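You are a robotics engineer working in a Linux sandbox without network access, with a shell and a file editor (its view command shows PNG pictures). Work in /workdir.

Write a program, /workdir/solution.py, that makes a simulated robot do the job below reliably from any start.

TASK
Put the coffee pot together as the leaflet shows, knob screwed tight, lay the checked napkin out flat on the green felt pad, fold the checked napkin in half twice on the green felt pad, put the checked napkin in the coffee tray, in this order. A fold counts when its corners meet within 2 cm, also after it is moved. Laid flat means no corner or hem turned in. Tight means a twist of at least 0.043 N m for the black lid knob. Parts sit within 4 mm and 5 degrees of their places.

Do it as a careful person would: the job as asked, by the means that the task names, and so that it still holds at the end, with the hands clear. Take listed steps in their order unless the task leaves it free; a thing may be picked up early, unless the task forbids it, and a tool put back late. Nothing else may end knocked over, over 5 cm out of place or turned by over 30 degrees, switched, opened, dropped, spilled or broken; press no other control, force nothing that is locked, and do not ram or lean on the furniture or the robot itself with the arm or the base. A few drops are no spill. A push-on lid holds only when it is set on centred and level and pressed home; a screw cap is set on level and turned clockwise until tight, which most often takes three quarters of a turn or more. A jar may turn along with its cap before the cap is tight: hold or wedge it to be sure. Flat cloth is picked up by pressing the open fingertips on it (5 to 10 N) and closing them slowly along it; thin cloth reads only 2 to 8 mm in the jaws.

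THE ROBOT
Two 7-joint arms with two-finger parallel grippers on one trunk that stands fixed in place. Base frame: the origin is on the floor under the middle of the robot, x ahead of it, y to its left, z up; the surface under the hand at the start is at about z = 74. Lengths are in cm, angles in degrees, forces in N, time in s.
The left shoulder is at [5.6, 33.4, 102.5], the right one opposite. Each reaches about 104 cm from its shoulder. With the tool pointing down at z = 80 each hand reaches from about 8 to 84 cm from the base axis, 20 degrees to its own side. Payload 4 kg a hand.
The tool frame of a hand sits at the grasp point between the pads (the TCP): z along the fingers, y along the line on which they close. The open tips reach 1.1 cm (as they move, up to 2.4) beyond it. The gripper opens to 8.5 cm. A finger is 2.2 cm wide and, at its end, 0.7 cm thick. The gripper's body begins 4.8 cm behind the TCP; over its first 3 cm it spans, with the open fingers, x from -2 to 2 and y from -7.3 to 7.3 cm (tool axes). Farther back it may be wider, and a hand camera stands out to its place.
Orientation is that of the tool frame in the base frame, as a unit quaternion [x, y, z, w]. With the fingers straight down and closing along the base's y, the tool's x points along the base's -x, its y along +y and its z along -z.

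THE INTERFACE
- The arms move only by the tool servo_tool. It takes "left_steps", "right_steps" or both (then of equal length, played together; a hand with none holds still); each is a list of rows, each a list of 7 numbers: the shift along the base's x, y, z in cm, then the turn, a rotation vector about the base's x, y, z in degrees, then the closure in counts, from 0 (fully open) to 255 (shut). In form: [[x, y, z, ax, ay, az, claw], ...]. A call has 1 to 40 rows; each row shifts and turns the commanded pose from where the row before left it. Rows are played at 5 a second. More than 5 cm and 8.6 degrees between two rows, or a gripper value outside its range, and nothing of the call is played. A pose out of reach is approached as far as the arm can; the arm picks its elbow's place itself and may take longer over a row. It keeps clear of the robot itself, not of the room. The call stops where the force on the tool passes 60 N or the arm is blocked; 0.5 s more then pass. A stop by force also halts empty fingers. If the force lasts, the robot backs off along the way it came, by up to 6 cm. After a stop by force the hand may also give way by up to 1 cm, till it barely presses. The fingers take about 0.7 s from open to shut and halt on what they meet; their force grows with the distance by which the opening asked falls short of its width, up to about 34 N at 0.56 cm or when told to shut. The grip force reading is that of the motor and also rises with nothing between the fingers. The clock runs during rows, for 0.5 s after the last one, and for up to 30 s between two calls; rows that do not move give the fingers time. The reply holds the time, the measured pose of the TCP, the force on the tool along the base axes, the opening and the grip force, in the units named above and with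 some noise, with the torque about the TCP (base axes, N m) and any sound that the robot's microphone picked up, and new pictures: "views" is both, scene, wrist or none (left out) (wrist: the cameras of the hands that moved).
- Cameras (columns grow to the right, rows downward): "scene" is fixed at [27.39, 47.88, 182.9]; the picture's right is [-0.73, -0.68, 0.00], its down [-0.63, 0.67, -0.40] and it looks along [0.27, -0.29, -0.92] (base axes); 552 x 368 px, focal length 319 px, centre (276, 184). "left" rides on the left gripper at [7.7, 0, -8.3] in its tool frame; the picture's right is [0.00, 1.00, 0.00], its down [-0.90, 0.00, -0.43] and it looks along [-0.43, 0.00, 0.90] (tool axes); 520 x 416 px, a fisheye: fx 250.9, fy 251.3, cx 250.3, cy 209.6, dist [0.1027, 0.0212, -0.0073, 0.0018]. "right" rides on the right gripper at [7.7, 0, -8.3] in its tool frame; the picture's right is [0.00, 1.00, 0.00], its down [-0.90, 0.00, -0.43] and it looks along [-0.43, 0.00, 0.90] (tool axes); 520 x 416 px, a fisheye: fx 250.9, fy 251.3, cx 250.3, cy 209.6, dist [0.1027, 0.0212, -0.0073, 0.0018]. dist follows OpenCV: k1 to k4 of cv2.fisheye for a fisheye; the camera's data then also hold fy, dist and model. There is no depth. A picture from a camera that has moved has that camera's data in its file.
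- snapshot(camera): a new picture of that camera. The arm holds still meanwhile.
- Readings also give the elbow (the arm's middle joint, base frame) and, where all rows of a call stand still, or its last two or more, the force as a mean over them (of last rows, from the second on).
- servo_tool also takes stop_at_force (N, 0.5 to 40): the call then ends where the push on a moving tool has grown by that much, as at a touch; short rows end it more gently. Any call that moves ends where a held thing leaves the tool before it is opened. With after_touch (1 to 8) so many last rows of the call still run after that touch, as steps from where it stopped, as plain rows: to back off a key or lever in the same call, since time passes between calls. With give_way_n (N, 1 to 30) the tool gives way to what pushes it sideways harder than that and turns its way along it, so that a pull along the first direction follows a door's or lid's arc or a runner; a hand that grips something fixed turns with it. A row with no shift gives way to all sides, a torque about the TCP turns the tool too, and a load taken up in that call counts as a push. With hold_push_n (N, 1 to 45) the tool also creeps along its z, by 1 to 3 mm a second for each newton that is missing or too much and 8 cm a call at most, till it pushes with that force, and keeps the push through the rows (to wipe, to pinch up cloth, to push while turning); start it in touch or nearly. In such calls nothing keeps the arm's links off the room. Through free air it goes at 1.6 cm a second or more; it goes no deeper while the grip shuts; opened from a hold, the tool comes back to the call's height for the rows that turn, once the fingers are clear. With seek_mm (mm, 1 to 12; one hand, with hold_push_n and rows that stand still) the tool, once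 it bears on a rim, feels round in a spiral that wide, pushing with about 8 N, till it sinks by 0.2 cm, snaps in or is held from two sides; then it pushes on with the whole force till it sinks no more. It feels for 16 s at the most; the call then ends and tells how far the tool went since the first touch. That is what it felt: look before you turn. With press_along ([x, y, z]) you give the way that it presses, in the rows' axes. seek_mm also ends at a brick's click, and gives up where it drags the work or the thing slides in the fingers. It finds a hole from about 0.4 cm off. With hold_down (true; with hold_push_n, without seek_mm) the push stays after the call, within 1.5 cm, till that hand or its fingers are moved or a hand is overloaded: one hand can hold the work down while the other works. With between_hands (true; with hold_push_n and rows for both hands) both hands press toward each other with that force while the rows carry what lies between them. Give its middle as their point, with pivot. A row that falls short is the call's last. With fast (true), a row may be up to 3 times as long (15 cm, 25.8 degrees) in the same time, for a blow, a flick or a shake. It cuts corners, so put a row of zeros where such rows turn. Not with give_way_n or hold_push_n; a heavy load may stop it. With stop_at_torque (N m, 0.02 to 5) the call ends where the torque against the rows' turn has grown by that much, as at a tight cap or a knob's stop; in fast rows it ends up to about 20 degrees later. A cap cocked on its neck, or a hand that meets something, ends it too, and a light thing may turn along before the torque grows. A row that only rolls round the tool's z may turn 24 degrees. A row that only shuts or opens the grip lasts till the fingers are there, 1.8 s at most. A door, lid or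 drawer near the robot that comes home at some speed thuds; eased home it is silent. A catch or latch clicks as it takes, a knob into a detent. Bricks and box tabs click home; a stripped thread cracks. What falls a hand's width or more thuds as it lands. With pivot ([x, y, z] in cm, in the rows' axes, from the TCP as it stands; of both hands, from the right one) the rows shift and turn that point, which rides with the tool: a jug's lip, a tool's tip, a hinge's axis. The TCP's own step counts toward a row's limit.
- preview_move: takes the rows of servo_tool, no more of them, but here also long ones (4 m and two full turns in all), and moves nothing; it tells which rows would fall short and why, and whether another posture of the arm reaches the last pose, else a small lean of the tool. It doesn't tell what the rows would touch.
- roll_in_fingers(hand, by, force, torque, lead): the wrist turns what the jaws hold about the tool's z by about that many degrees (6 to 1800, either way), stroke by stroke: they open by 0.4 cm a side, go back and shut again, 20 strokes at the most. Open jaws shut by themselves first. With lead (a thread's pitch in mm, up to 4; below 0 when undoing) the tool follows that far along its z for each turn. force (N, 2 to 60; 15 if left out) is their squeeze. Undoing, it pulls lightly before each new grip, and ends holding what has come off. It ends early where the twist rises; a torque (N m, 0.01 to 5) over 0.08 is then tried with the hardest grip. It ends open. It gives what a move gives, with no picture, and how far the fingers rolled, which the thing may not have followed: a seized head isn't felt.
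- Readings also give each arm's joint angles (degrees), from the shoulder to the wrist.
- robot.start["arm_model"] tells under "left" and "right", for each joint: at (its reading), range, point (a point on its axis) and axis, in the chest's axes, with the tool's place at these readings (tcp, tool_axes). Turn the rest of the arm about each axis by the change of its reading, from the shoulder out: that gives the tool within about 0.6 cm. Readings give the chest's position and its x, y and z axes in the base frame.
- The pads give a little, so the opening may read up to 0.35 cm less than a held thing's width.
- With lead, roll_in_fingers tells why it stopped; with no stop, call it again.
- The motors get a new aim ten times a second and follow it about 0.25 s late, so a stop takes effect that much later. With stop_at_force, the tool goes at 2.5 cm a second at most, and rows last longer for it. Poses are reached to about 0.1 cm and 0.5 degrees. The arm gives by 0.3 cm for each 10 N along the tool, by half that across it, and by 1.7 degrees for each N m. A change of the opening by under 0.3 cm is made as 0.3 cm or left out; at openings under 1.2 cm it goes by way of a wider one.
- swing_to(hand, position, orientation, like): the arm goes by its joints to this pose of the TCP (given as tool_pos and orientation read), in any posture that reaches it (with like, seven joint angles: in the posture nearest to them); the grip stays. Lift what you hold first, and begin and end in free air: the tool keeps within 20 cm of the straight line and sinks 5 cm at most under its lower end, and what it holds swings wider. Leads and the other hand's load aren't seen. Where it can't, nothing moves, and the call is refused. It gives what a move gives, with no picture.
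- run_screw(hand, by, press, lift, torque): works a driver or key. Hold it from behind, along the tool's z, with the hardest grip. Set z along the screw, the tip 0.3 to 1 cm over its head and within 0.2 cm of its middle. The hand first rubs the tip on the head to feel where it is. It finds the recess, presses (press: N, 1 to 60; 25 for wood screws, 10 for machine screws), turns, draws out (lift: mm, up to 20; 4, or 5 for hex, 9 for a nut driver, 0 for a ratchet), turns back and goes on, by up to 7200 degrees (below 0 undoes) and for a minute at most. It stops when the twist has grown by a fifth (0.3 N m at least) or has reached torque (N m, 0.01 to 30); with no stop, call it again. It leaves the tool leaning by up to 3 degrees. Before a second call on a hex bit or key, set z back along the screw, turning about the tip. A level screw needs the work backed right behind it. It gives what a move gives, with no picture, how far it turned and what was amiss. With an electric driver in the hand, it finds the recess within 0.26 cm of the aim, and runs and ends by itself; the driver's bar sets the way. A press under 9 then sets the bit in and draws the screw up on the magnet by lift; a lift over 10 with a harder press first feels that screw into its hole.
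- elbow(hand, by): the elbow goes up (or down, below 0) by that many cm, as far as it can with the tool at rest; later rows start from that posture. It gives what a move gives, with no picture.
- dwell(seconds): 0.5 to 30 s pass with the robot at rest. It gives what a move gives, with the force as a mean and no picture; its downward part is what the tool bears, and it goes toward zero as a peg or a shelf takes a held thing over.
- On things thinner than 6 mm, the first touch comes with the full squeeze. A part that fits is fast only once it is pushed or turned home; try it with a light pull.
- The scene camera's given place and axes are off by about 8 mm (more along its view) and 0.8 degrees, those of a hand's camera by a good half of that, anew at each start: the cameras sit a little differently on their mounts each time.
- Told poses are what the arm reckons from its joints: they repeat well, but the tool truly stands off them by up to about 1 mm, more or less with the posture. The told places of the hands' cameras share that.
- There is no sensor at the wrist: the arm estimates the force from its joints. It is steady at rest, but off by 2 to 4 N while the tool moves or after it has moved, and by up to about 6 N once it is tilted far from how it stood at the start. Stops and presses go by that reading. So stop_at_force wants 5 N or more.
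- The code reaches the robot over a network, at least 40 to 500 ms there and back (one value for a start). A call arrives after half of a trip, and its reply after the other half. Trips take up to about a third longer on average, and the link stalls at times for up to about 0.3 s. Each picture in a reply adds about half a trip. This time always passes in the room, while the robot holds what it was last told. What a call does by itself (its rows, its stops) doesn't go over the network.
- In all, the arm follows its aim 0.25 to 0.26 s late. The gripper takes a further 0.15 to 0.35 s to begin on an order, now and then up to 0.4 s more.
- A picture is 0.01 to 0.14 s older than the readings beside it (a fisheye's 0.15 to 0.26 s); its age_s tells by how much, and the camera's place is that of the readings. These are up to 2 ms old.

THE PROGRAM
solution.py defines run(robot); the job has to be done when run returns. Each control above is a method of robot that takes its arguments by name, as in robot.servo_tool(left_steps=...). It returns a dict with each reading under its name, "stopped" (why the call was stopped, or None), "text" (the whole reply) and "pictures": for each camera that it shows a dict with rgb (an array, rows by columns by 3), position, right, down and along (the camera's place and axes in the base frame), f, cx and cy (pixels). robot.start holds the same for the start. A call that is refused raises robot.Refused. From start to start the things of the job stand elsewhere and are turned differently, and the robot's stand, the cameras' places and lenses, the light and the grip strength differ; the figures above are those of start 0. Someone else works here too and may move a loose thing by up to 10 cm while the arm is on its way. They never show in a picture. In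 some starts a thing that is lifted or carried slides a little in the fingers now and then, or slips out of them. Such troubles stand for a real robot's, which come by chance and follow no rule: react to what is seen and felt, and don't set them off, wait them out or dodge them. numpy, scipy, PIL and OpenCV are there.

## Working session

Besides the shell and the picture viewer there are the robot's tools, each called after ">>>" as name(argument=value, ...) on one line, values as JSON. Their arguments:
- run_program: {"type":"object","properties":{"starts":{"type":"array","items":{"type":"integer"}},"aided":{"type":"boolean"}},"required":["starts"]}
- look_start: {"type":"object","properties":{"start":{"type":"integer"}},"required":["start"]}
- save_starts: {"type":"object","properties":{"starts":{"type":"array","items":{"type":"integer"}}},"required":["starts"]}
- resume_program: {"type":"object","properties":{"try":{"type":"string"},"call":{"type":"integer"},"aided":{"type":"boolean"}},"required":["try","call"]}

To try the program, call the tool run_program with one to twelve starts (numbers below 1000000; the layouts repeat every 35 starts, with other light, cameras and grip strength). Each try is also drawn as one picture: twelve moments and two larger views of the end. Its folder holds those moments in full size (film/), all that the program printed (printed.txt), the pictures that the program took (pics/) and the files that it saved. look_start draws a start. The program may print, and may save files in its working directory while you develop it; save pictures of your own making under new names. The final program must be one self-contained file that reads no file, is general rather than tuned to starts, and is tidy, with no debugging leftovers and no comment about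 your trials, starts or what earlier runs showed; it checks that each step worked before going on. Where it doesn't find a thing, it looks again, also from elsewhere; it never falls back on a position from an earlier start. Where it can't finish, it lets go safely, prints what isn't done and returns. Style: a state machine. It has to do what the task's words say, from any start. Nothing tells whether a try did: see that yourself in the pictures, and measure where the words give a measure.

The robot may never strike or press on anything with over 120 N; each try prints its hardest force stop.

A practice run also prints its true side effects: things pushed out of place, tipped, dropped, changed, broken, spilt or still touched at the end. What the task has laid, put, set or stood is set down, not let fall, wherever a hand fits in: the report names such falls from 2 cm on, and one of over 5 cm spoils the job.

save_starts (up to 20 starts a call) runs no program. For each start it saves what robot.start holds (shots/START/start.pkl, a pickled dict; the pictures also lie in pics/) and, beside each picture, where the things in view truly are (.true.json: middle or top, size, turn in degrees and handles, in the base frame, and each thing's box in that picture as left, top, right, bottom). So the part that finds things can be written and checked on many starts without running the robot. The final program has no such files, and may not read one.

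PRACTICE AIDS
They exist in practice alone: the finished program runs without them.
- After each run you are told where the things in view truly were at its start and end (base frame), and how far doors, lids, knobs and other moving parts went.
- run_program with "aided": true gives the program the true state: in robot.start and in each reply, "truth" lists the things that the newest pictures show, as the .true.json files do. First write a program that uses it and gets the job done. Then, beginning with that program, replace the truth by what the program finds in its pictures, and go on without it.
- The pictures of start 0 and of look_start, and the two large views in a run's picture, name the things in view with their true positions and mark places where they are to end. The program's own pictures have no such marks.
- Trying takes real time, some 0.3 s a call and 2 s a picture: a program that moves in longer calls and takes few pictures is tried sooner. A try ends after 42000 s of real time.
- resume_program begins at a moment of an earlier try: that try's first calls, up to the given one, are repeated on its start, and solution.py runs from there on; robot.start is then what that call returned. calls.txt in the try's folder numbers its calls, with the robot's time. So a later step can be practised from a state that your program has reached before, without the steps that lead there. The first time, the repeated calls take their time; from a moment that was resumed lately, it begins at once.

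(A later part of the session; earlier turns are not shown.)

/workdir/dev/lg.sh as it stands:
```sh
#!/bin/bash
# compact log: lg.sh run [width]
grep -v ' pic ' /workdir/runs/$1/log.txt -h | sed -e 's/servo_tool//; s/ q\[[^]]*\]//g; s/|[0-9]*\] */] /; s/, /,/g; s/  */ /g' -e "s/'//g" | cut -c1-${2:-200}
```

```bash
cd /workdir; ls; wc -l src/*.py; ls runs | tail -15; dev/lg.sh 125_start206 230 | tail -80
```

```text
__pycache__
dev
pics
runs
shots
solution.py
src
start0
    70 src/a_geom.py
   150 src/b_view.py
   256 src/c_arm.py
    98 src/d_table.py
   196 src/e_parts.py
   174 src/f_cloth.py
   575 src/m_job.py
   337 src/n_cloth.py
   310 src/o_fold.py
    66 src/y_run.py
    74 src/z_dev.py
  2306 total
124_start165
124_start166
124_start167
125_start195
125_start196
125_start197
125_start198
125_start199
125_start200
125_start201
125_start202
125_start203
125_start204
125_start205
125_start206
[323] STATE inspect 4
[326] #165 |l [65.73,30.33,109.93] F[0.9,0.4,0.7] T0.03 g8.51 E36 
[326] inspect knob [-3.92 -3.96 20.5 ] 0.00 ERR [ -8.33 -11.84 20.55 0. ]
[326] atop [ 1.84 -4.82 21.1 ] 0.18
[326] STATE pick 6
[328] #167 |l [72.88,25.37,103.14] F[-0.1,0.9,-0.7] T-0.05 g4.51 E32 
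[331] #168 {stop_at_force: 10} |l [72.78,25.31,98.46] F[-0.7,0.2,0.6] T0.1 g4.51 E33 
[333] #169 |l [72.76,25.3,98.54] F[-0.7,0.2,0.6] T0.12 g0.0 E33 
[333] PRINT pick: the jaws read 0.0 cm on the knob
[333] STATE recover 6
[334] #170 |l [72.76,25.3,98.54] F[-0.7,0.2,0.7] T0.09 g1.48 E33 
[336] #171 |l [72.24,25.4,102.5] F[-0.2,0.4,-1.2] T-0.02 g1.48 E33 
[337] #172 |l [72.3,25.39,107.43] F[-0.3,0.2,-0.6] T0.04 g1.48 E32 
[341] #173 |l [48.01,41.44,108.08] F[0.4,0.9,1.0] T-0.01 g8.47 E36 
[341] STATE inspect 5
[343] #174 |l [65.82,30.29,109.85] F[1.7,0.4,0.6] T-0.12 g8.47 E36 
[343] inspect knob [-3.89 -4. 20.5 ] 0.00 ERR [ -8.3 -11.87 20.55 0. ]
[343] atop [ 1.94 -4.81 21.1 ] 0.14
[343] STATE survey 4
[347] #176 |l [40.69,42.77,104.11] F[1.6,0.5,0.2] T-0.01 g8.47 E33 
[349] #178 |l [53.16,44.77,102.48] F[-1.2,0.7,0.5] T-0.09 g8.47 E38 
[352] #180 |l [48.83,53.55,103.58] F[0.8,-0.9,0.4] T0.01 g8.47 E38 
[356] #182 |l [44.77,14.72,104.14] F[0.6,1.9,0.2] T-0.1 g8.47 E33 
[356] survey pot [71.13 30.22 92. ] 0.27
[360] #184 |l [65.7,30.48,108.14] F[0.0,1.2,-0.8] T0.05 g8.47 E37 
[360] closer pot [71.28 30.12 92. ] 0.58
[360] survey knob [75.65 38.15 74. ] 0.24
[363] #186 |l [70.14,37.71,100.25] F[0.7,0.0,0.6] T0.06 g8.47 E40 
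[363] closer knob [75.64 38.13 74. ] 0.53
[363] STATE appraise 5
[365] #188 |l [70.19,37.78,100.17] F[0.4,0.4,0.7] T0.0 g8.47 E40 
[365] stance knob [75.63 38.12 74. ] [0. 0. 1.] 0.99 [0.99 0.96] 0.96
[365] sight knob [75.66 38.14 74. ] 0.58
[365] STATE pick 7
[365] STATE fetch_out 4
[365] PRINT fetch_out: no clear way for the left hand
[365] STATE recover 7
[369] #190 |l [70.19,37.77,100.17] F[0.4,0.4,0.6] T-0.01 g8.47 E40 
[370] #191 |l [69.2,37.69,104.01] F[0.0,0.4,0.0] T0.07 g8.47 E40 
[372] #192 |l [69.19,37.66,108.96] F[-0.2,0.8,0.5] T-0.04 g8.47 E40 
[372] STATE inspect 6
[374] #193 |l [65.86,30.4,109.96] F[-0.1,1.6,-0.6] T-0.03 g8.47 E37 
[374] inspect knob [-3.95 -3.92 20.5 ] 0.00 ERR [ -8.36 -11.8 20.55 0. ]
[374] atop [ 1.92 -4.77 21.1 ] 0.17
[374] STATE survey 5
[377] #195 |l [45.95,37.62,104.07] F[0.3,0.0,0.0] T0.03 g8.47 E35 
[380] #197 |l [58.25,39.69,102.46] F[1.4,0.4,0.4] T0.0 g8.47 E39 
[382] #199 |l [53.95,48.36,103.64] F[0.8,-0.4,0.3] T0.15 g8.47 E39 
[386] #201 |l [49.84,9.62,104.07] F[-0.6,0.1,0.0] T-0.05 g8.47 E31 
[386] survey pot [71.24 30.14 92. ] 0.50
[386] survey knob [75.65 38.12 74. ] 0.26
[386] STATE appraise 6
[391] #203 |l [70.23,37.77,100.15] F[0.2,-0.1,-0.2] T0.01 g8.47 E41 
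[391] stance knob [75.64 38.11 74. ] [0. 0. 1.] 0.99 [0.99 0.96] 0.96
[391] sight knob [75.65 38.13 74. ] 0.45
[391] STATE pick 8
[391] STATE fetch_out 5
[391] PRINT fetch_out: no clear way for the left hand
[391] STATE recover 8
[394] #205 |l [70.23,37.75,100.16] F[0.3,0.0,-0.2] T0.01 g8.47 E41 
[396] #206 |l [69.28,37.63,104.02] F[0.6,-0.2,-0.2] T-0.09 g8.47 E40 
[398] #207 |l [69.26,37.61,109.07] F[0.3,-0.1,0.0] T-0.01 g8.47 E40 
[398] STATE inspect 7
[400] #208 |l [65.88,30.35,109.9] F[1.1,0.9,0.9] T-0.1 g8.47 E38 
[400] inspect knob [-3.91 -3.94 20.5 ] 0.00 ERR [ -8.32 -11.82 20.55 0. ]
[400] atop [ 1.9 -4.77 21.1 ] 0.19
[400] STATE pick 9
[401] #210 |l [65.89,30.36,109.89] F[1.0,0.9,1.0] T-0.09 g8.47 E38 
[403] #211 |l [64.86,30.47,113.8] F[1.2,1.5,-0.4] T-0.12 g8.47 E37 
[404] #212 |l [64.91,30.46,118.7] F[2.0,0.1,-0.9] T-0.01 g8.47 E37 
[405] #213 |r [48.02,-30.77,108.01] F[1.7,-2.3,1.0] T0.18 g8.51 E-34 
[407] #214 |r [46.99,-30.77,111.92] F[0.5,0.9,0.1] T-0.02 g8.51 E-34 
[408] #215 |r [46.98,-30.8,116.85] F[0.9,1.1,-1.8] T-0.07 g8.51 E-34 
[408] STATE withdraw 1
[411] #216 |l [47.95,41.32,108.03] F[1.1,0.8,0.0] T-0.05 g8.47 E37 
[412] #217 |l [47.95,41.33,108.02] F[1.1,0.9,-0.1] T-0.05 g8.47 E37 
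[414] #218 swing_to |l [47.97,41.4,107.97] F[0.7,0.7,0.4] T-0.07 g8.47 E35 
[416] #219 |r [48.06,-30.55,108.08] F[3.3,2.2,1.4] T-0.01 g8.51 E-33 
[416] PRINT Not done: putting the coffee pot together; laying the napkin out flat; folding the napkin twice; putting the napkin in the tray.
[416] end
```

```bash
cd /workdir; cat src/m_job.py
```

```text
# ---------------------------------------------------------------- the state machine

class Machine:
    """Each state is a method that does one step, checks it and returns the next state."""

    patience = 8

    def __init__(self, rig):
        self.rig, self.room = rig, rig.room
        self.visits = Counter()

    def run(self):
        """Runs from the state begin to the end; False where a state has been tried too often."""
        state = self.begin
        while state is not None:
            self.visits[state.__name__] += 1
            if self.visits[state.__name__] > self.patience:
                with contextlib.suppress(Trouble, self.rig.robot.Refused):
                    self.abandon()
                return False
            try:
                state = state()
            except (Trouble, self.rig.robot.Refused) as trouble:
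                print("%s: %s" % (state.__name__, trouble))
                state = self.recover
        return True

    def abandon(self):
        for arm in self.rig.arms:
            self.free_hand(arm)

    def raise_hand(self, arm, by):
        self.rig.move({arm: [arm.within_reach(arm.goal._replace(pos=arm.pos + by * UP))]}, step=1.5)

    def free_hand(self, arm):
        """Opens the fingers a little and draws them back and up."""
        self.rig.grip(arm, min(arm.gap + 1.5, OPEN))
        self.rig.move({arm: [arm.within_reach(arm.goal._replace(pos=arm.pos - 4 * arm.axes[:, 2]))]}, step=1.5)
        self.raise_hand(arm, 5)

    def search_shift(self, state):
        """Nothing at first; then ever other and wider steps aside, for a state that looks for something."""
        return 4 * min(self.visits[state] - 1, 3) * heading(130 * self.visits[state])

    def view_tray(self, near):
        return self.rig.look(self.rig.right, viewpoint(at(near, TABLE), 40, 0, (30, 0)))

    def sight_tray(self, near):
        tray = find_tray(self.view_tray(near), near, self.room.pad)
        self.room.tray = tray or self.room.tray
        return tray

    def rest_goal(self, arm):
        beside = 0.0 if self.room.pad is None else self.room.pad.centre[1]
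        return Goal(np.array([48.0, beside + 36 * arm.side, TABLE + 34]), attitude(0, (14, 0)), OPEN)

    def park(self, arm):
        """Takes the hand to its place of rest. Out of an awkward posture, it rises over everything and swings there."""
        rest = self.rest_goal(arm)
        if abs(arm.axes[1, 2]) < 0.5 and norm(arm.pos - rest.pos) > 2:
            with contextlib.suppress(Trouble):
                self.rig.travel(arm, rest)
        if norm(arm.pos - rest.pos) > 2 or abs(arm.joints[2]) > 25:
            self.raise_hand(arm, max(TABLE + 29 - arm.pos[2], 0))
            self.rig.swing(arm, rest)


class Bearings(Machine):
    """Finds the pad and calibrates both hand cameras on it."""

    def begin(self):
        for arm in self.rig.arms:
            self.rig.swing(arm, self.rest_goal(arm))
        return self.seek_pad

    def recover(self):
        return self.begin

    def seek_pad(self):
        ahead = np.array([58.0, (0, 15, -15)[(self.visits["seek_pad"] - 1) % 3], TABLE])
        self.room.pad = find_pad(self.rig.look(self.rig.right, viewpoint(ahead, 44)))
        return self.seek_pad if self.room.pad is None else self.calibrate_camera

    def calibrate_camera(self):
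        """Looks from far and from near, which tells a shift of the camera from a tilt."""
        arm = self.rig.left if self.rig.right.mount.any() else self.rig.right
        middle = at(self.room.pad.centre, PAD_TOP)
        looks = (0, 10, 36, 80, 8), (-16, 0, 17, 80, 0), (-16, 0, 17, -90, 0), (0, -10, 36, -70, 8), (0, 0, 42, 0, 14)
        views = [self.rig.look(arm, viewpoint(middle + [ahead, aside * arm.side, 0], distance, yaw * arm.side, (lean, 0)))
                 for ahead, aside, distance, yaw, lean in looks]
        mount, pad, misfit = calibrate(views, find_pad(views[-1]) or self.room.pad)
        if misfit > 0.1 or np.abs(mount).max() > 3:
            raise Trouble("the pad's edges do not fit")
        arm.mount, self.room.pad, self.room.napkin = mount, pad, pad.place([-5, -28])
        return self.seek_tray if arm is self.rig.right else None

    def seek_tray(self):
        if not self.sight_tray(self.room.pad.centre + [22, -32] + self.search_shift("seek_tray")):
            return self.seek_tray
        self.park(self.rig.right)
        return self.calibrate_camera


class Assembly(Machine):
    """Stacks the parts on the pot in the leaflet's order with the left hand, and screws the knob tight."""

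    def __init__(self, rig):
        super().__init__(rig)
        self.arm = rig.left
        self.stack = [POT]
        self.feet = {}
        self.spout = heading(0)
        self.held = self.stance = None
        self.sag = 0.0
        self.set_in = self.threaded = False

    @property
    def part(self):
        return LEAFLET[len(self.stack) - 1]

    @property
    def stack_top(self):
        return TABLE + max(part.seat + part.height for part in self.stack)

    def record(self, part, foot):
        self.feet[part] = foot
        self.room.posts[part.name] = [(foot, part.radius, foot[2] + part.height)]
        if part is POT:
            self.room.posts[part.name] += [(foot[:2] + out * self.spout, 1.5, foot[2] + part.height)
                                           for out in (-8.7, -6.5, 6.5, 8.7)]

    def holding(self, part):
        return self.arm.asked_gap == SHUT and -0.3 < self.arm.gap - part.grasp.width < 0.5

    @property
    def laden(self):
        return self.held is not None and self.arm.asked_gap == SHUT and self.arm.gap > 0.2

    def held_pose(self):
        """The held part's foot and axis in the base frame."""
        foot, axis = self.held
        return self.arm.pos + self.arm.axes @ foot, self.arm.axes @ axis

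    def note_held(self, foot, axis):
        self.held = (foot - self.arm.pos) @ self.arm.axes, axis @ self.arm.axes

    def carrying_goal(self, foot, yaw):
        """The goal that holds the part upright with its foot there."""
        axes = attitude(yaw)
        axis = axes @ self.held[1]
        axes = turn(unit(np.cross(axis, UP)) * np.degrees(np.arccos(np.clip(axis[2], -1, 1)))) @ axes
        return Goal(foot - axes @ self.held[0], axes, SHUT)

    def carry(self, part, foot, yaw):
        rim = self.held[0] + part.radius * unit(np.cross(at(heading(np.arange(0, 360, 30)), 0), self.held[1]))
        self.rig.travel(self.arm, self.carrying_goal(foot, yaw), rim, (part.name,), step=3)

    def beside_stack(self, part):
        """A place next to the stack's top and the yaw that faces it, such that the held part passes over little else."""
        start, options = self.held_pose()[0], []
        for swing in range(-90, 91, 15):
            yaw = bearing(self.arm.outward(self.feet[POT])) + swing
            foot = at(self.feet[POT][:2] - (POT.radius + max(part.radius, 2.5) + 0.7) * heading(yaw), self.stack_top + 2.5)
            rooms = [self.room.clearance(point[None], [part.name]) for point in at(np.linspace(start, foot, 10), TABLE)]
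            overlaps = np.maximum(part.radius + 0.5 - np.array(rooms), 0)
            slack = self.arm.slack(self.carrying_goal(foot, yaw))
            options.append((5 * min(slack, 1) - overlaps.mean() - overlaps[-1] - abs(swing) / 200, foot, yaw))
        return max(options, key=lambda option: option[0])[1:]

    def grasp_goal(self, part):
        """The most upright grasp of the part that the arm reaches with room around the hand."""
        foot, grasp, arm = self.feet[part], part.grasp, self.arm
        options = []
        for swing, side, tilt in itertools.product(range(-140, 141, 20), (1, -1), (0, 8, 16, 24)):
            yaw = bearing(arm.outward(foot)) + swing
            axes = attitude(yaw, tilt * heading(yaw))
            tips = foot + at(side * grasp.radius * heading(yaw + 90), part.height - grasp.depth + tilt / 90)
            goal = Goal(tips - tip_length(grasp.width) * axes[:, 2], axes, grasp.gap)
            room = self.room.clearance(arm.outline(goal), self.beneath(part))
            slack = arm.slack(goal._replace(pos=goal.pos + 4 * UP))
            options.append((min(room, 3) + 5 * min(slack, 0.3) - tilt / 16 - abs(swing) / 200, goal))
        return max(options, key=lambda option: option[0])[1]

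    def slanting_approach(self, part):
        """Goals that lead the fingers from aside to the upper end of a part that has fallen over or is hemmed in.

        The hand leans as little as the room allows, both now and when it sets the part down upright.
        """
        (foot, axis, _), grasp, arm = self.stance, part.grasp, self.arm
        tilt = round(np.degrees(np.arccos(axis[2])))
        below = 0 if grasp.radius else grasp.depth / 2
        ways = [bearing(axis)] if tilt else range(0, 360, 20)
        options = []
        for way, swing, side, lean in itertools.product(ways, (0, 180), (1, -1), range(max(tilt - 65, 0), 66, 5)):
            axes = attitude(way + swing, -lean * heading(way))
            touch = foot + (part.height - below) * axis + at(side * grasp.radius * heading(way + 90), 0.25)
            goals = [Goal(touch + (beyond - tip_length(grasp.width)) * axes[:, 2], axes, grasp.gap)
                     for beyond in (-3.8, grasp.depth - below)]
            room = sum(min(self.room.clearance(arm.outline(goal), [part.name]), 2) for goal in goals)
            goals.insert(0, arm.within_reach(goals[0]._replace(pos=goals[0].pos + part.height * UP)))
            slack = min(map(arm.slack, goals + [arm.within_reach(Goal(touch, attitude(way + swing)))]))
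            if (tilt - lean if swing else lean) <= CAMERA_LEAN:
                options.append((room + 5 * min(slack, 0.3) - abs(lean - tilt / 2) / 40 - swing / 500, goals))
        return max(options, key=lambda option: option[0])[1]

    def straddling_approach(self, part):
        """Goals that lead the fingers from above to both sides of a fallen part's waist."""
        (foot, axis, _), arm = self.stance, self.arm
        way, square = bearing(axis), round(np.degrees(np.arcsin(axis[2])))
        gap = min(2 * part.radius + 2, OPEN)
        options = []
        for swing, lean, roll in itertools.product((0, 180), range(square, 50, 10), range(-24, 25, 8)):
            axes = turn(roll * axis) @ attitude(way + swing, lean * heading(way))
            goals = [Goal(foot + FIGURES[part].waist * axis + (beyond - tip_length(gap - 1)) * axes[:, 2], axes, gap)
                     for beyond in (-part.radius - 2, 0.8)]
            room = min(min(self.room.clearance(arm.outline(goal), [part.name]), 2) for goal in goals)
            slack = min(map(arm.slack, goals))
            if arm.outline(goals[1])[:, 2].min() > self.feet[part][2] + 0.1:
                options.append((room + 5 * min(slack, 0.3) - (lean + abs(roll)) / 40, goals))
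        return max(options, key=lambda option: option[0])[1]

    def beneath(self, part):
        """The names of the part and of those that it stands on."""
        return [other.name for other, foot in self.feet.items() if norm((foot - self.feet[part])[:2]) < 3]

    def sight(self, view, part, blur=0.0):
        """Follows the part if it has moved by more than the view's blur; how far, or None if it is not there."""
        foot = self.feet[part]
        sighting = find_part([view], part, foot, 3, foot[2])
        note("sight", part.name, sighting.foot, sighting.quality)
        moved = norm(sighting.foot - foot)
        if sighting.quality < part.ring.least * (FAINTER if moved < 0.4 else 1):
            return None
        if moved > blur:
            self.record(part, sighting.foot)
        return moved

    def seize(self, part, approach):
        self.rig.go({self.arm: approach}, stop_at_force=10)
        self.rig.grip(self.arm, SHUT)
        if not self.holding(part):
            raise Trouble("the jaws read %.1f cm on the %s" % (self.arm.gap, part.name))

    def take(self, part):
        """Grips the part, unless a look on the way shows that it stands elsewhere."""
        rig, arm = self.rig, self.arm
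        goal = self.grasp_goal(part)
        grip = goal.pos - self.feet[part]
        on_table = self.feet[part][2] < TABLE + 1
        hovers = [Goal(part.height * UP - goal.axes @ [CAMERA_AT[0], 0, 4.5], goal.axes, OPEN),
                  goal._replace(pos=grip + (part.grasp.depth + 0.8) * UP)]
        for hover in hovers:
            hover = arm.within_reach(hover._replace(pos=self.feet[part] + hover.pos))
            if hover.gap == OPEN and (not on_table or self.room.clearance(arm.outline(hover), [part.name]) < 1.5):
                continue
            rig.travel(arm, hover if on_table else hover._replace(pos=hover.pos + 2.5 * UP))
            moved = self.sight(rig.picture(arm), part, 0.45 * (part is KNOB and hover.gap < OPEN)) if on_table else 0
            if moved is None or moved > 0.7:
                raise Trouble("the %s is not where it was" % part.name)
        goal = goal._replace(pos=self.feet[part] + grip)
        self.seize(part, [goal._replace(pos=at(goal.pos, arm.pos[2] - 0.4)), goal])
        across = (self.feet[part] - arm.pos) @ arm.axes[:, 1]
        self.note_held(self.feet[part] + arm.axes[:, 1] * (np.sign(across) * part.grasp.radius - across), UP)
        self.sag = sag_of(rig.picture(arm), part, self.held_pose()[0])
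        note("gripped", part.name, arm.gap, "nominal", err(part, self.held_pose()[0] + part.height / 2 * UP, arm), self.sag)

    def lower(self, *feet):
        """Lowers the held part's foot through these places till it is borne; how far short it stopped."""
        arm = self.arm
        grip = arm.pos - self.held_pose()[0]
        for _ in range(2):
            ahead = [foot for foot in feet[:-1] if foot[2] < self.held_pose()[0][2]] + [feet[-1]]
            self.rig.move({arm: [Goal(foot + grip) for foot in ahead]}, step=0.3, stop_at_force=7)
            if self.held_pose()[0][2] - feet[-1][2] < 0.15:
                break
        return self.held_pose()[0][2] - feet[-1][2]

    def wiggle(self, foot):
        """Lets the held part down from this place of its foot in small circles, wider at each try, in which it finds a narrow fit."""
        start, radius = foot + self.arm.pos - self.held_pose()[0], np.interp(self.visits["seat"], [1, 4], [0.25, 0.55])
        circles = [Goal(start + at(radius * heading(45 * k), -k / 48)) for k in range(38)]
        self.rig.move({self.arm: circles}, step=0.4, stop_at_force=12)

    def let_go(self, part):
        foot = self.held_pose()[0]
        self.rig.grip(self.arm, max(self.arm.gap, part.grasp.width) + 1.4)
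        self.held = None
        self.record(part, foot)
        rise = part.grasp.depth + (3.5 if part is TAMPER else 1.5)
        self.raise_hand(self.arm, rise + 0.5)

    def set_down(self, offsets, yaws):
        """Sets the held part down at the offset from the pad's middle, and with the yaw, that leave most room."""
        def merit(spot, yaw):
            goal = self.carrying_goal(spot, yaw)
            room, hand_room = (self.room.clearance(points, [self.part.name]) for points in (spot[None], self.arm.outline(goal)))
            return min(room, 3 * hand_room, 3 * self.arm.slack(goal)) - norm(spot) / 20 - abs(yaw) / 100

        spots = [at(xy, self.room.ground(xy)) for xy in self.room.pad.centre + list(offsets)]
        spot, yaw = max(itertools.product(spots, yaws), key=lambda option: merit(*option))
        self.carry(self.part, spot + 2 * UP, yaw)
        self.lower(spot)
        self.let_go(self.part)
        self.record(self.part, spot)

    def look_down_on(self, target, closely=False):
        """A look with the fingers higher than all that may stand around, or a closer one where there is room."""
        near, far = (viewpoint(target, distance, bearing(self.arm.outward(target)))
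                     for distance in (19, max(23, self.stack_top + 15 - target[2])))
        return self.rig.look(self.arm, near if closely and self.room.clearance(self.arm.outline(near)) > 2 else far)

    # The states.

    def begin(self):
        return self.survey

    def recover(self):
        if self.laden:
            return self.set_aside
        self.held = None
        self.free_hand(self.arm)
        near_stack = POT in self.feet and norm((self.arm.pos - self.feet[POT])[:2]) < 10
        if self.visits["recover"] % 3 == 0:
            self.park(self.arm)
        return self.screw if self.threaded else self.inspect if near_stack else self.survey

    def abandon(self):
        if self.laden:
            self.set_aside()
        super().abandon()

    def survey(self):
        """Finds the pot and the loose parts; where one is missing, it looks again, also over the pad and on the stack."""
        again = self.visits["survey"] > 1
        lookouts = [((-8, 36), (14, 0)), ((10, 38), (25, 0)), ((0, 52), (14, 10))] + [((-4, 8), (14, 0))] * again
        centre = self.room.pad.centre + 4 * again * heading(130 * self.visits["survey"])
        views = [self.rig.look(self.arm, viewpoint(at(centre + offset, TABLE), 40, 0, lean)) for offset, lean in lookouts]
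        middle, half = self.room.pad.centre + [1, 38 - 12 * again], (23, 28 + 12 * again)
        found = []
        for part in (POT, LID, CHAMBER, SIEVE, TAMPER, KNOB):
            if part in self.stack[1:]:
                continue
            shown = self.topmost if part is POT else part
            sighting = find_part(views, shown, middle, half, TABLE + shown.seat * (part is POT), found)
            note("survey", part.name, sighting.foot, sighting.quality)
            if sighting.quality < 1.5 * shown.ring.least:
                view = self.look_down_on(sighting.foot + shown.height * UP)
                sighting = find_part([view], shown, sighting.foot, 4, sighting.foot[2])
                note("closer", part.name, sighting.foot, sighting.quality)
            if sighting.quality < shown.ring.least and part is CHAMBER:
                sighting = sighting._replace(foot=find_blue_body(views, middle, half, found))
            if sighting.quality < shown.ring.least and part not in FIGURES:
                if part in (POT, self.part):
                    return self.inspect if again and POT in self.feet else self.survey
                continue
            found.append((part, at(sighting.foot, TABLE if part is POT else self.room.ground(sighting.foot))))
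            if part is POT:
                self.spout = spout_line(views, found[0][1])
                self.shift_stack(shown, sighting.foot)
            else:
                self.record(*found[-1])
        return self.measure_pot if len(self.stack) == 1 else self.appraise

    @property
    def topmost(self):
        return max(self.stack, key=lambda part: part.seat + part.height)

    def shift_stack(self, part, foot):
        """Follows the whole stack if one of its parts shows that it has been moved."""
        if POT not in self.feet:
            self.record(POT, foot)
        shift = at(foot - self.feet[part], 0)
        if norm(shift) > 0.6:
            for member in self.stack:
                self.record(member, self.feet[member] + shift)
        return norm(shift) > 0.6

    def measure_pot(self):
        moved = self.sight(self.look_down_on(at(self.feet[POT], self.stack_top)), POT)
        if moved is None:
            return self.survey
        return self.draw_pot if norm(self.overreach()) > 0.6 else self.appraise

    def overreach(self):
        """The shift of the pot that lets an upright hand work on top of the stack."""
        top = Goal(at(self.feet[POT], TABLE + 26), attitude(0))
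        return self.arm.within_reach(top).pos - top.pos

    def draw_pot(self):
        shift = self.overreach()
        self.take(POT)
        start = self.arm.pos + 0.6 * UP
        self.rig.move({self.arm: [Goal(start), Goal(start + shift + 0.5 * unit(shift))]}, step=0.5)
        self.lower(at(self.held_pose()[0], TABLE))
        self.let_go(POT)
        self.record(POT, at(self.feet[POT], TABLE))
        return self.measure_pot

    def appraise(self):
        """Looks whether the next part has fallen over. An upturned knob takes two quarter turns, the first in any direction."""
        part = self.part
        if part not in FIGURES:
            return self.pick if part in self.feet else self.survey
        view = self.look_down_on(self.feet[part] + part.height * UP, part is KNOB)
        foot, axis, quality = self.stance = find_stance(view, part, self.feet[part])
        if axis[2] == 1 and find_part([view], KNOB_HOLE, foot, 0.2, foot[2]).quality > KNOB_HOLE.ring.least:
            axis = at(unit((foot - self.feet[POT])[:2]), 0)
            self.stance = Sighting(foot + part.height / 2 * (UP - axis), axis, quality)
        if axis[2] < 1 and quality > FIGURES[part].least:
            return self.fetch_out
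        return self.survey if self.sight(view, part) is None else self.pick

    def fetch_out(self):
        part, arm = self.part, self.arm
        above, ready, goal = self.slanting_approach(part)
        if self.stance.axis[2] < 1 and min(arm.slack(ready), arm.slack(goal)) < 0:
            return self.bring_near
        self.rig.travel(arm, above)
        self.seize(part, [ready, goal])
        self.note_held(*self.stance[:2])
        self.rig.go({arm: [Goal(ready.pos), Goal(above.pos)]}, step=1)
        note("righting", yaw_and_lean(goal.axes), self.arm.gap); shot(self.rig, self.arm, "up")
        return self.set_aside

    def bring_near(self):
        """Carries a fallen part that is too far out to be righted over to the pad, with its top toward the robot."""
        (foot, axis, _), part, arm = self.stance, self.part, self.arm
        ready, goal = self.straddling_approach(part)
        self.rig.travel(arm, ready)
        self.rig.go({arm: [goal]}, stop_at_force=10)
        self.rig.grip(arm, SHUT)
        self.note_held(at(foot + part.height / 2 * axis, self.feet[part][2]), UP)
        if arm.gap < part.radius:
            raise Trouble("the jaws read %.1f cm across the %s" % (arm.gap, part.name))
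        self.raise_hand(arm, 2.5)
        self.set_down([(-8, 8)], wrap(yaw_and_lean(goal.axes)[0] - bearing(axis) + np.array([150, 180, 210])))
        self.raise_hand(arm, part.radius)
        return self.appraise

    def pick(self):
        part, arm, foot = self.part, self.arm, self.feet[self.part]
        on_stack = foot[2] > TABLE + 1
        if not on_stack and self.room.clearance(arm.outline(self.grasp_goal(part)), [part.name]) < 0.5:
            self.stance = Sighting(foot, UP, 1.0)
            return self.fetch_out
        self.take(part)
        self.rig.go({arm: [Goal(arm.pos + (max(self.stack_top - foot[2], 0) * on_stack + 2.5) * UP)]}, step=1)
        return self.set_aside if on_stack or (part is KNOB and self.held[1][2] > -0.998) else self.offer

    def set_aside(self):
        """Stands the part on the table, to take it afresh."""
        self.set_down(itertools.product(range(-14, 7, 4), range(26, 51, 4)), (0, 90, -90))
        return self.survey

    def offer(self):
        """Holds the part beside the stack, where one picture shows both."""
        part = self.part
        self.carry(part, *self.beside_stack(part))
        if not self.holding(part):
            raise Trouble("the %s has slipped out" % part.name)
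        view = self.rig.picture(self.arm)
        below = find_part([view], self.topmost, self.feet[self.topmost], 11, self.feet[self.topmost][2])
        note("below", below.foot - self.feet[self.topmost], below.quality)
        if below.quality < self.topmost.ring.least:
            raise Trouble("the pot is not where it was")
        if self.shift_stack(self.topmost, below.foot):
            return self.set_aside if part is CHAMBER and norm(self.overreach()) > 0.6 else self.offer
        slid = sag_of(view, part, self.held_pose()[0]) - self.sag
        note("slid", slid)
        if slid > 0.3 and part in (CHAMBER, SIEVE):
            self.note_held(self.held_pose()[0] - slid * UP, UP)
        self.record(self.topmost, below.foot if self.topmost is not POT else (below.foot + self.feet[POT]) / 2)
        note("held", part.name, self.arm.gap, "nominal", err(part, self.held_pose()[0] + part.height / 2 * UP, self.arm))
        return self.start_thread if part is KNOB else self.seat

    def seat(self):
        """Enters the mouth below at its middle, and comes to rest on the pot's axis."""
        part, arm = self.part, self.arm
        mouth = at(self.feet[self.topmost], self.stack_top)
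        over = self.carrying_goal(mouth + 2 * UP, bearing(arm.outward(mouth)))
        self.rig.go({arm: [over]}, step=2, rest=1)
        self.lower(mouth + 0.7 * UP, at(mouth, TABLE + part.seat + 1.45))
        if part in (TAMPER, SIEVE) or self.visits["seat"] > 1:
            self.wiggle(at(mouth, self.held_pose()[0][2]))
        short = self.lower(at(mouth, TABLE + part.seat + 0.5), at(self.feet[POT], TABLE + part.seat))
        note("short", short)
        if short > (2.0 if part is TAMPER else 0.45):
            self.rig.move({arm: [over]}, step=1)
            return self.offer if self.visits["seat"] % 2 else self.set_aside
        self.let_go(part)
        self.set_in = True
        return self.inspect

    def inspect(self):
        """Looks whether the part sits in its place, or lies on top of the stack."""
        part = self.part
        view = self.look_down_on(at(self.feet[POT], max(self.stack_top, TABLE + part.seat + part.height)))
        shown = TAMPER_HEAD if part is TAMPER else part
        seated = find_part([view], shown, self.feet[POT], 2 if part in (TAMPER, KNOB) else 11, TABLE + part.seat)
        note("inspect", part.name, seated.foot - self.feet[POT], seated.quality, "ERR", err(part, seated.foot + part.height / 2 * UP))
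        play, least = 0.65 if part in (LID, KNOB) else 0.45, shown.ring.least * (FAINTER if part is KNOB else 1)
        sits = self.set_in and seated.quality > least and norm((seated.foot - self.feet[POT])[:2]) < play
        if sits and part is TAMPER:
            disc = find_part([view], TAMPER_DISC, seated.foot, 1.5, seated.foot[2])
            sits = disc.quality < TAMPER_DISC.ring.least or norm(disc.foot - seated.foot) < 0.4
        if sits:
            self.record(part, seated.foot)
            self.stack.append(part)
            self.visits.clear()
            self.set_in = False
            return None if part is KNOB else self.appraise
        self.set_in = False
        if self.threaded:
            return self.screw
        atop = find_part([view], part, self.feet[POT], 5, self.stack_top)
        best = max(seated, atop, key=lambda sighting: sighting.quality)
        note("atop", atop.foot - self.feet[POT], atop.quality)
        if best.quality < part.ring.least:
            return self.survey
        self.record(part, best.foot)
        return self.pick

    def twist(self, angle, push):
        """Turns the knob clockwise while pressing, so that friction holds the lid."""
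        count = int(angle / 12) + 1
        row = [0.0, 0.0, 0.0, *map(float, self.arm.axes[:, 2] * angle / count), counts(SHUT)]
        stopped = self.rig.play({self.arm: [[0.0] * 6 + [counts(SHUT)]] * 3 + [row] * count}, hold_push_n=push)
        if stopped:
            raise Trouble(stopped)

    def start_thread(self):
        """Sets the knob on the stud and gives it a first turn; it has caught if the lid then rises with it."""
        rig, arm, lid = self.rig, self.arm, self.feet[LID]
        over = self.carrying_goal(at(lid, self.stack_top + 1.5), bearing(arm.outward(lid)) + STROKE / 2)
        rig.go({arm: [over._replace(pos=at(arm.pos, over.pos[2])), over]}, step=2)
        rig.settle(arm, over)
        short = self.lower(at(lid, TABLE + KNOB.seat + THREAD))
        note("short", short)
        if short > 0.2 or self.visits["start_thread"] > 1:
            rig.play({arm: [[0.0] * 6 + [counts(SHUT)]] * 3}, hold_push_n=6, seek_mm=3)
        self.twist(STROKE, 5)
        low = arm.pos
        rig.settle(arm, Goal(low + 1.7 * UP), step=0.5)
        view = rig.picture(arm)
        stayed, risen = (find_part([view], LID, lid, 0.5, lid[2] + rise).quality for rise in (0, 1.7))
        note("risen", stayed, risen, arm.pos - low)
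        if risen < stayed:
            return self.offer
        rig.move({arm: [Goal(low + 0.1 * UP)]}, step=0.3, stop_at_force=10)
        self.held, self.threaded = None, True
        return self.screw

    def screw(self):
        """Runs the knob down with a turn to spare, then presses harder: the lid slips only above the wanted twist."""
        rig, arm = self.rig, self.arm
        grip = at(self.feet[POT], TABLE + KNOB.seat + KNOB.height - 1.2 + tip_length(KNOB.grasp.width))
        middle, loose = bearing(arm.outward(grip)), KNOB.grasp.width + 1.7
        if norm(arm.pos - grip) > 2:
            rig.travel(arm, Goal(grip + 2.5 * UP, attitude(middle), loose))
        for angle, push in [(STROKE, 5)] * 6 + [(45, 12)] * 2:
            rig.grip(arm, loose)
            rig.move({arm: [Goal(grip + push / 15 * UP, attitude(middle + angle / 2))]})
            rig.settle(arm, Goal(grip))
            rig.grip(arm, SHUT)
            if not self.holding(KNOB):
                self.threaded = False
                raise Trouble("the knob is not on the lid")
            self.twist(angle, push)
        rig.settle(arm, Goal(grip + 0.1 * UP), step=0.3)
        self.note_held(at(grip, TABLE + KNOB.seat), UP)
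        self.let_go(KNOB)
        self.set_in = True
        return self.inspect
```

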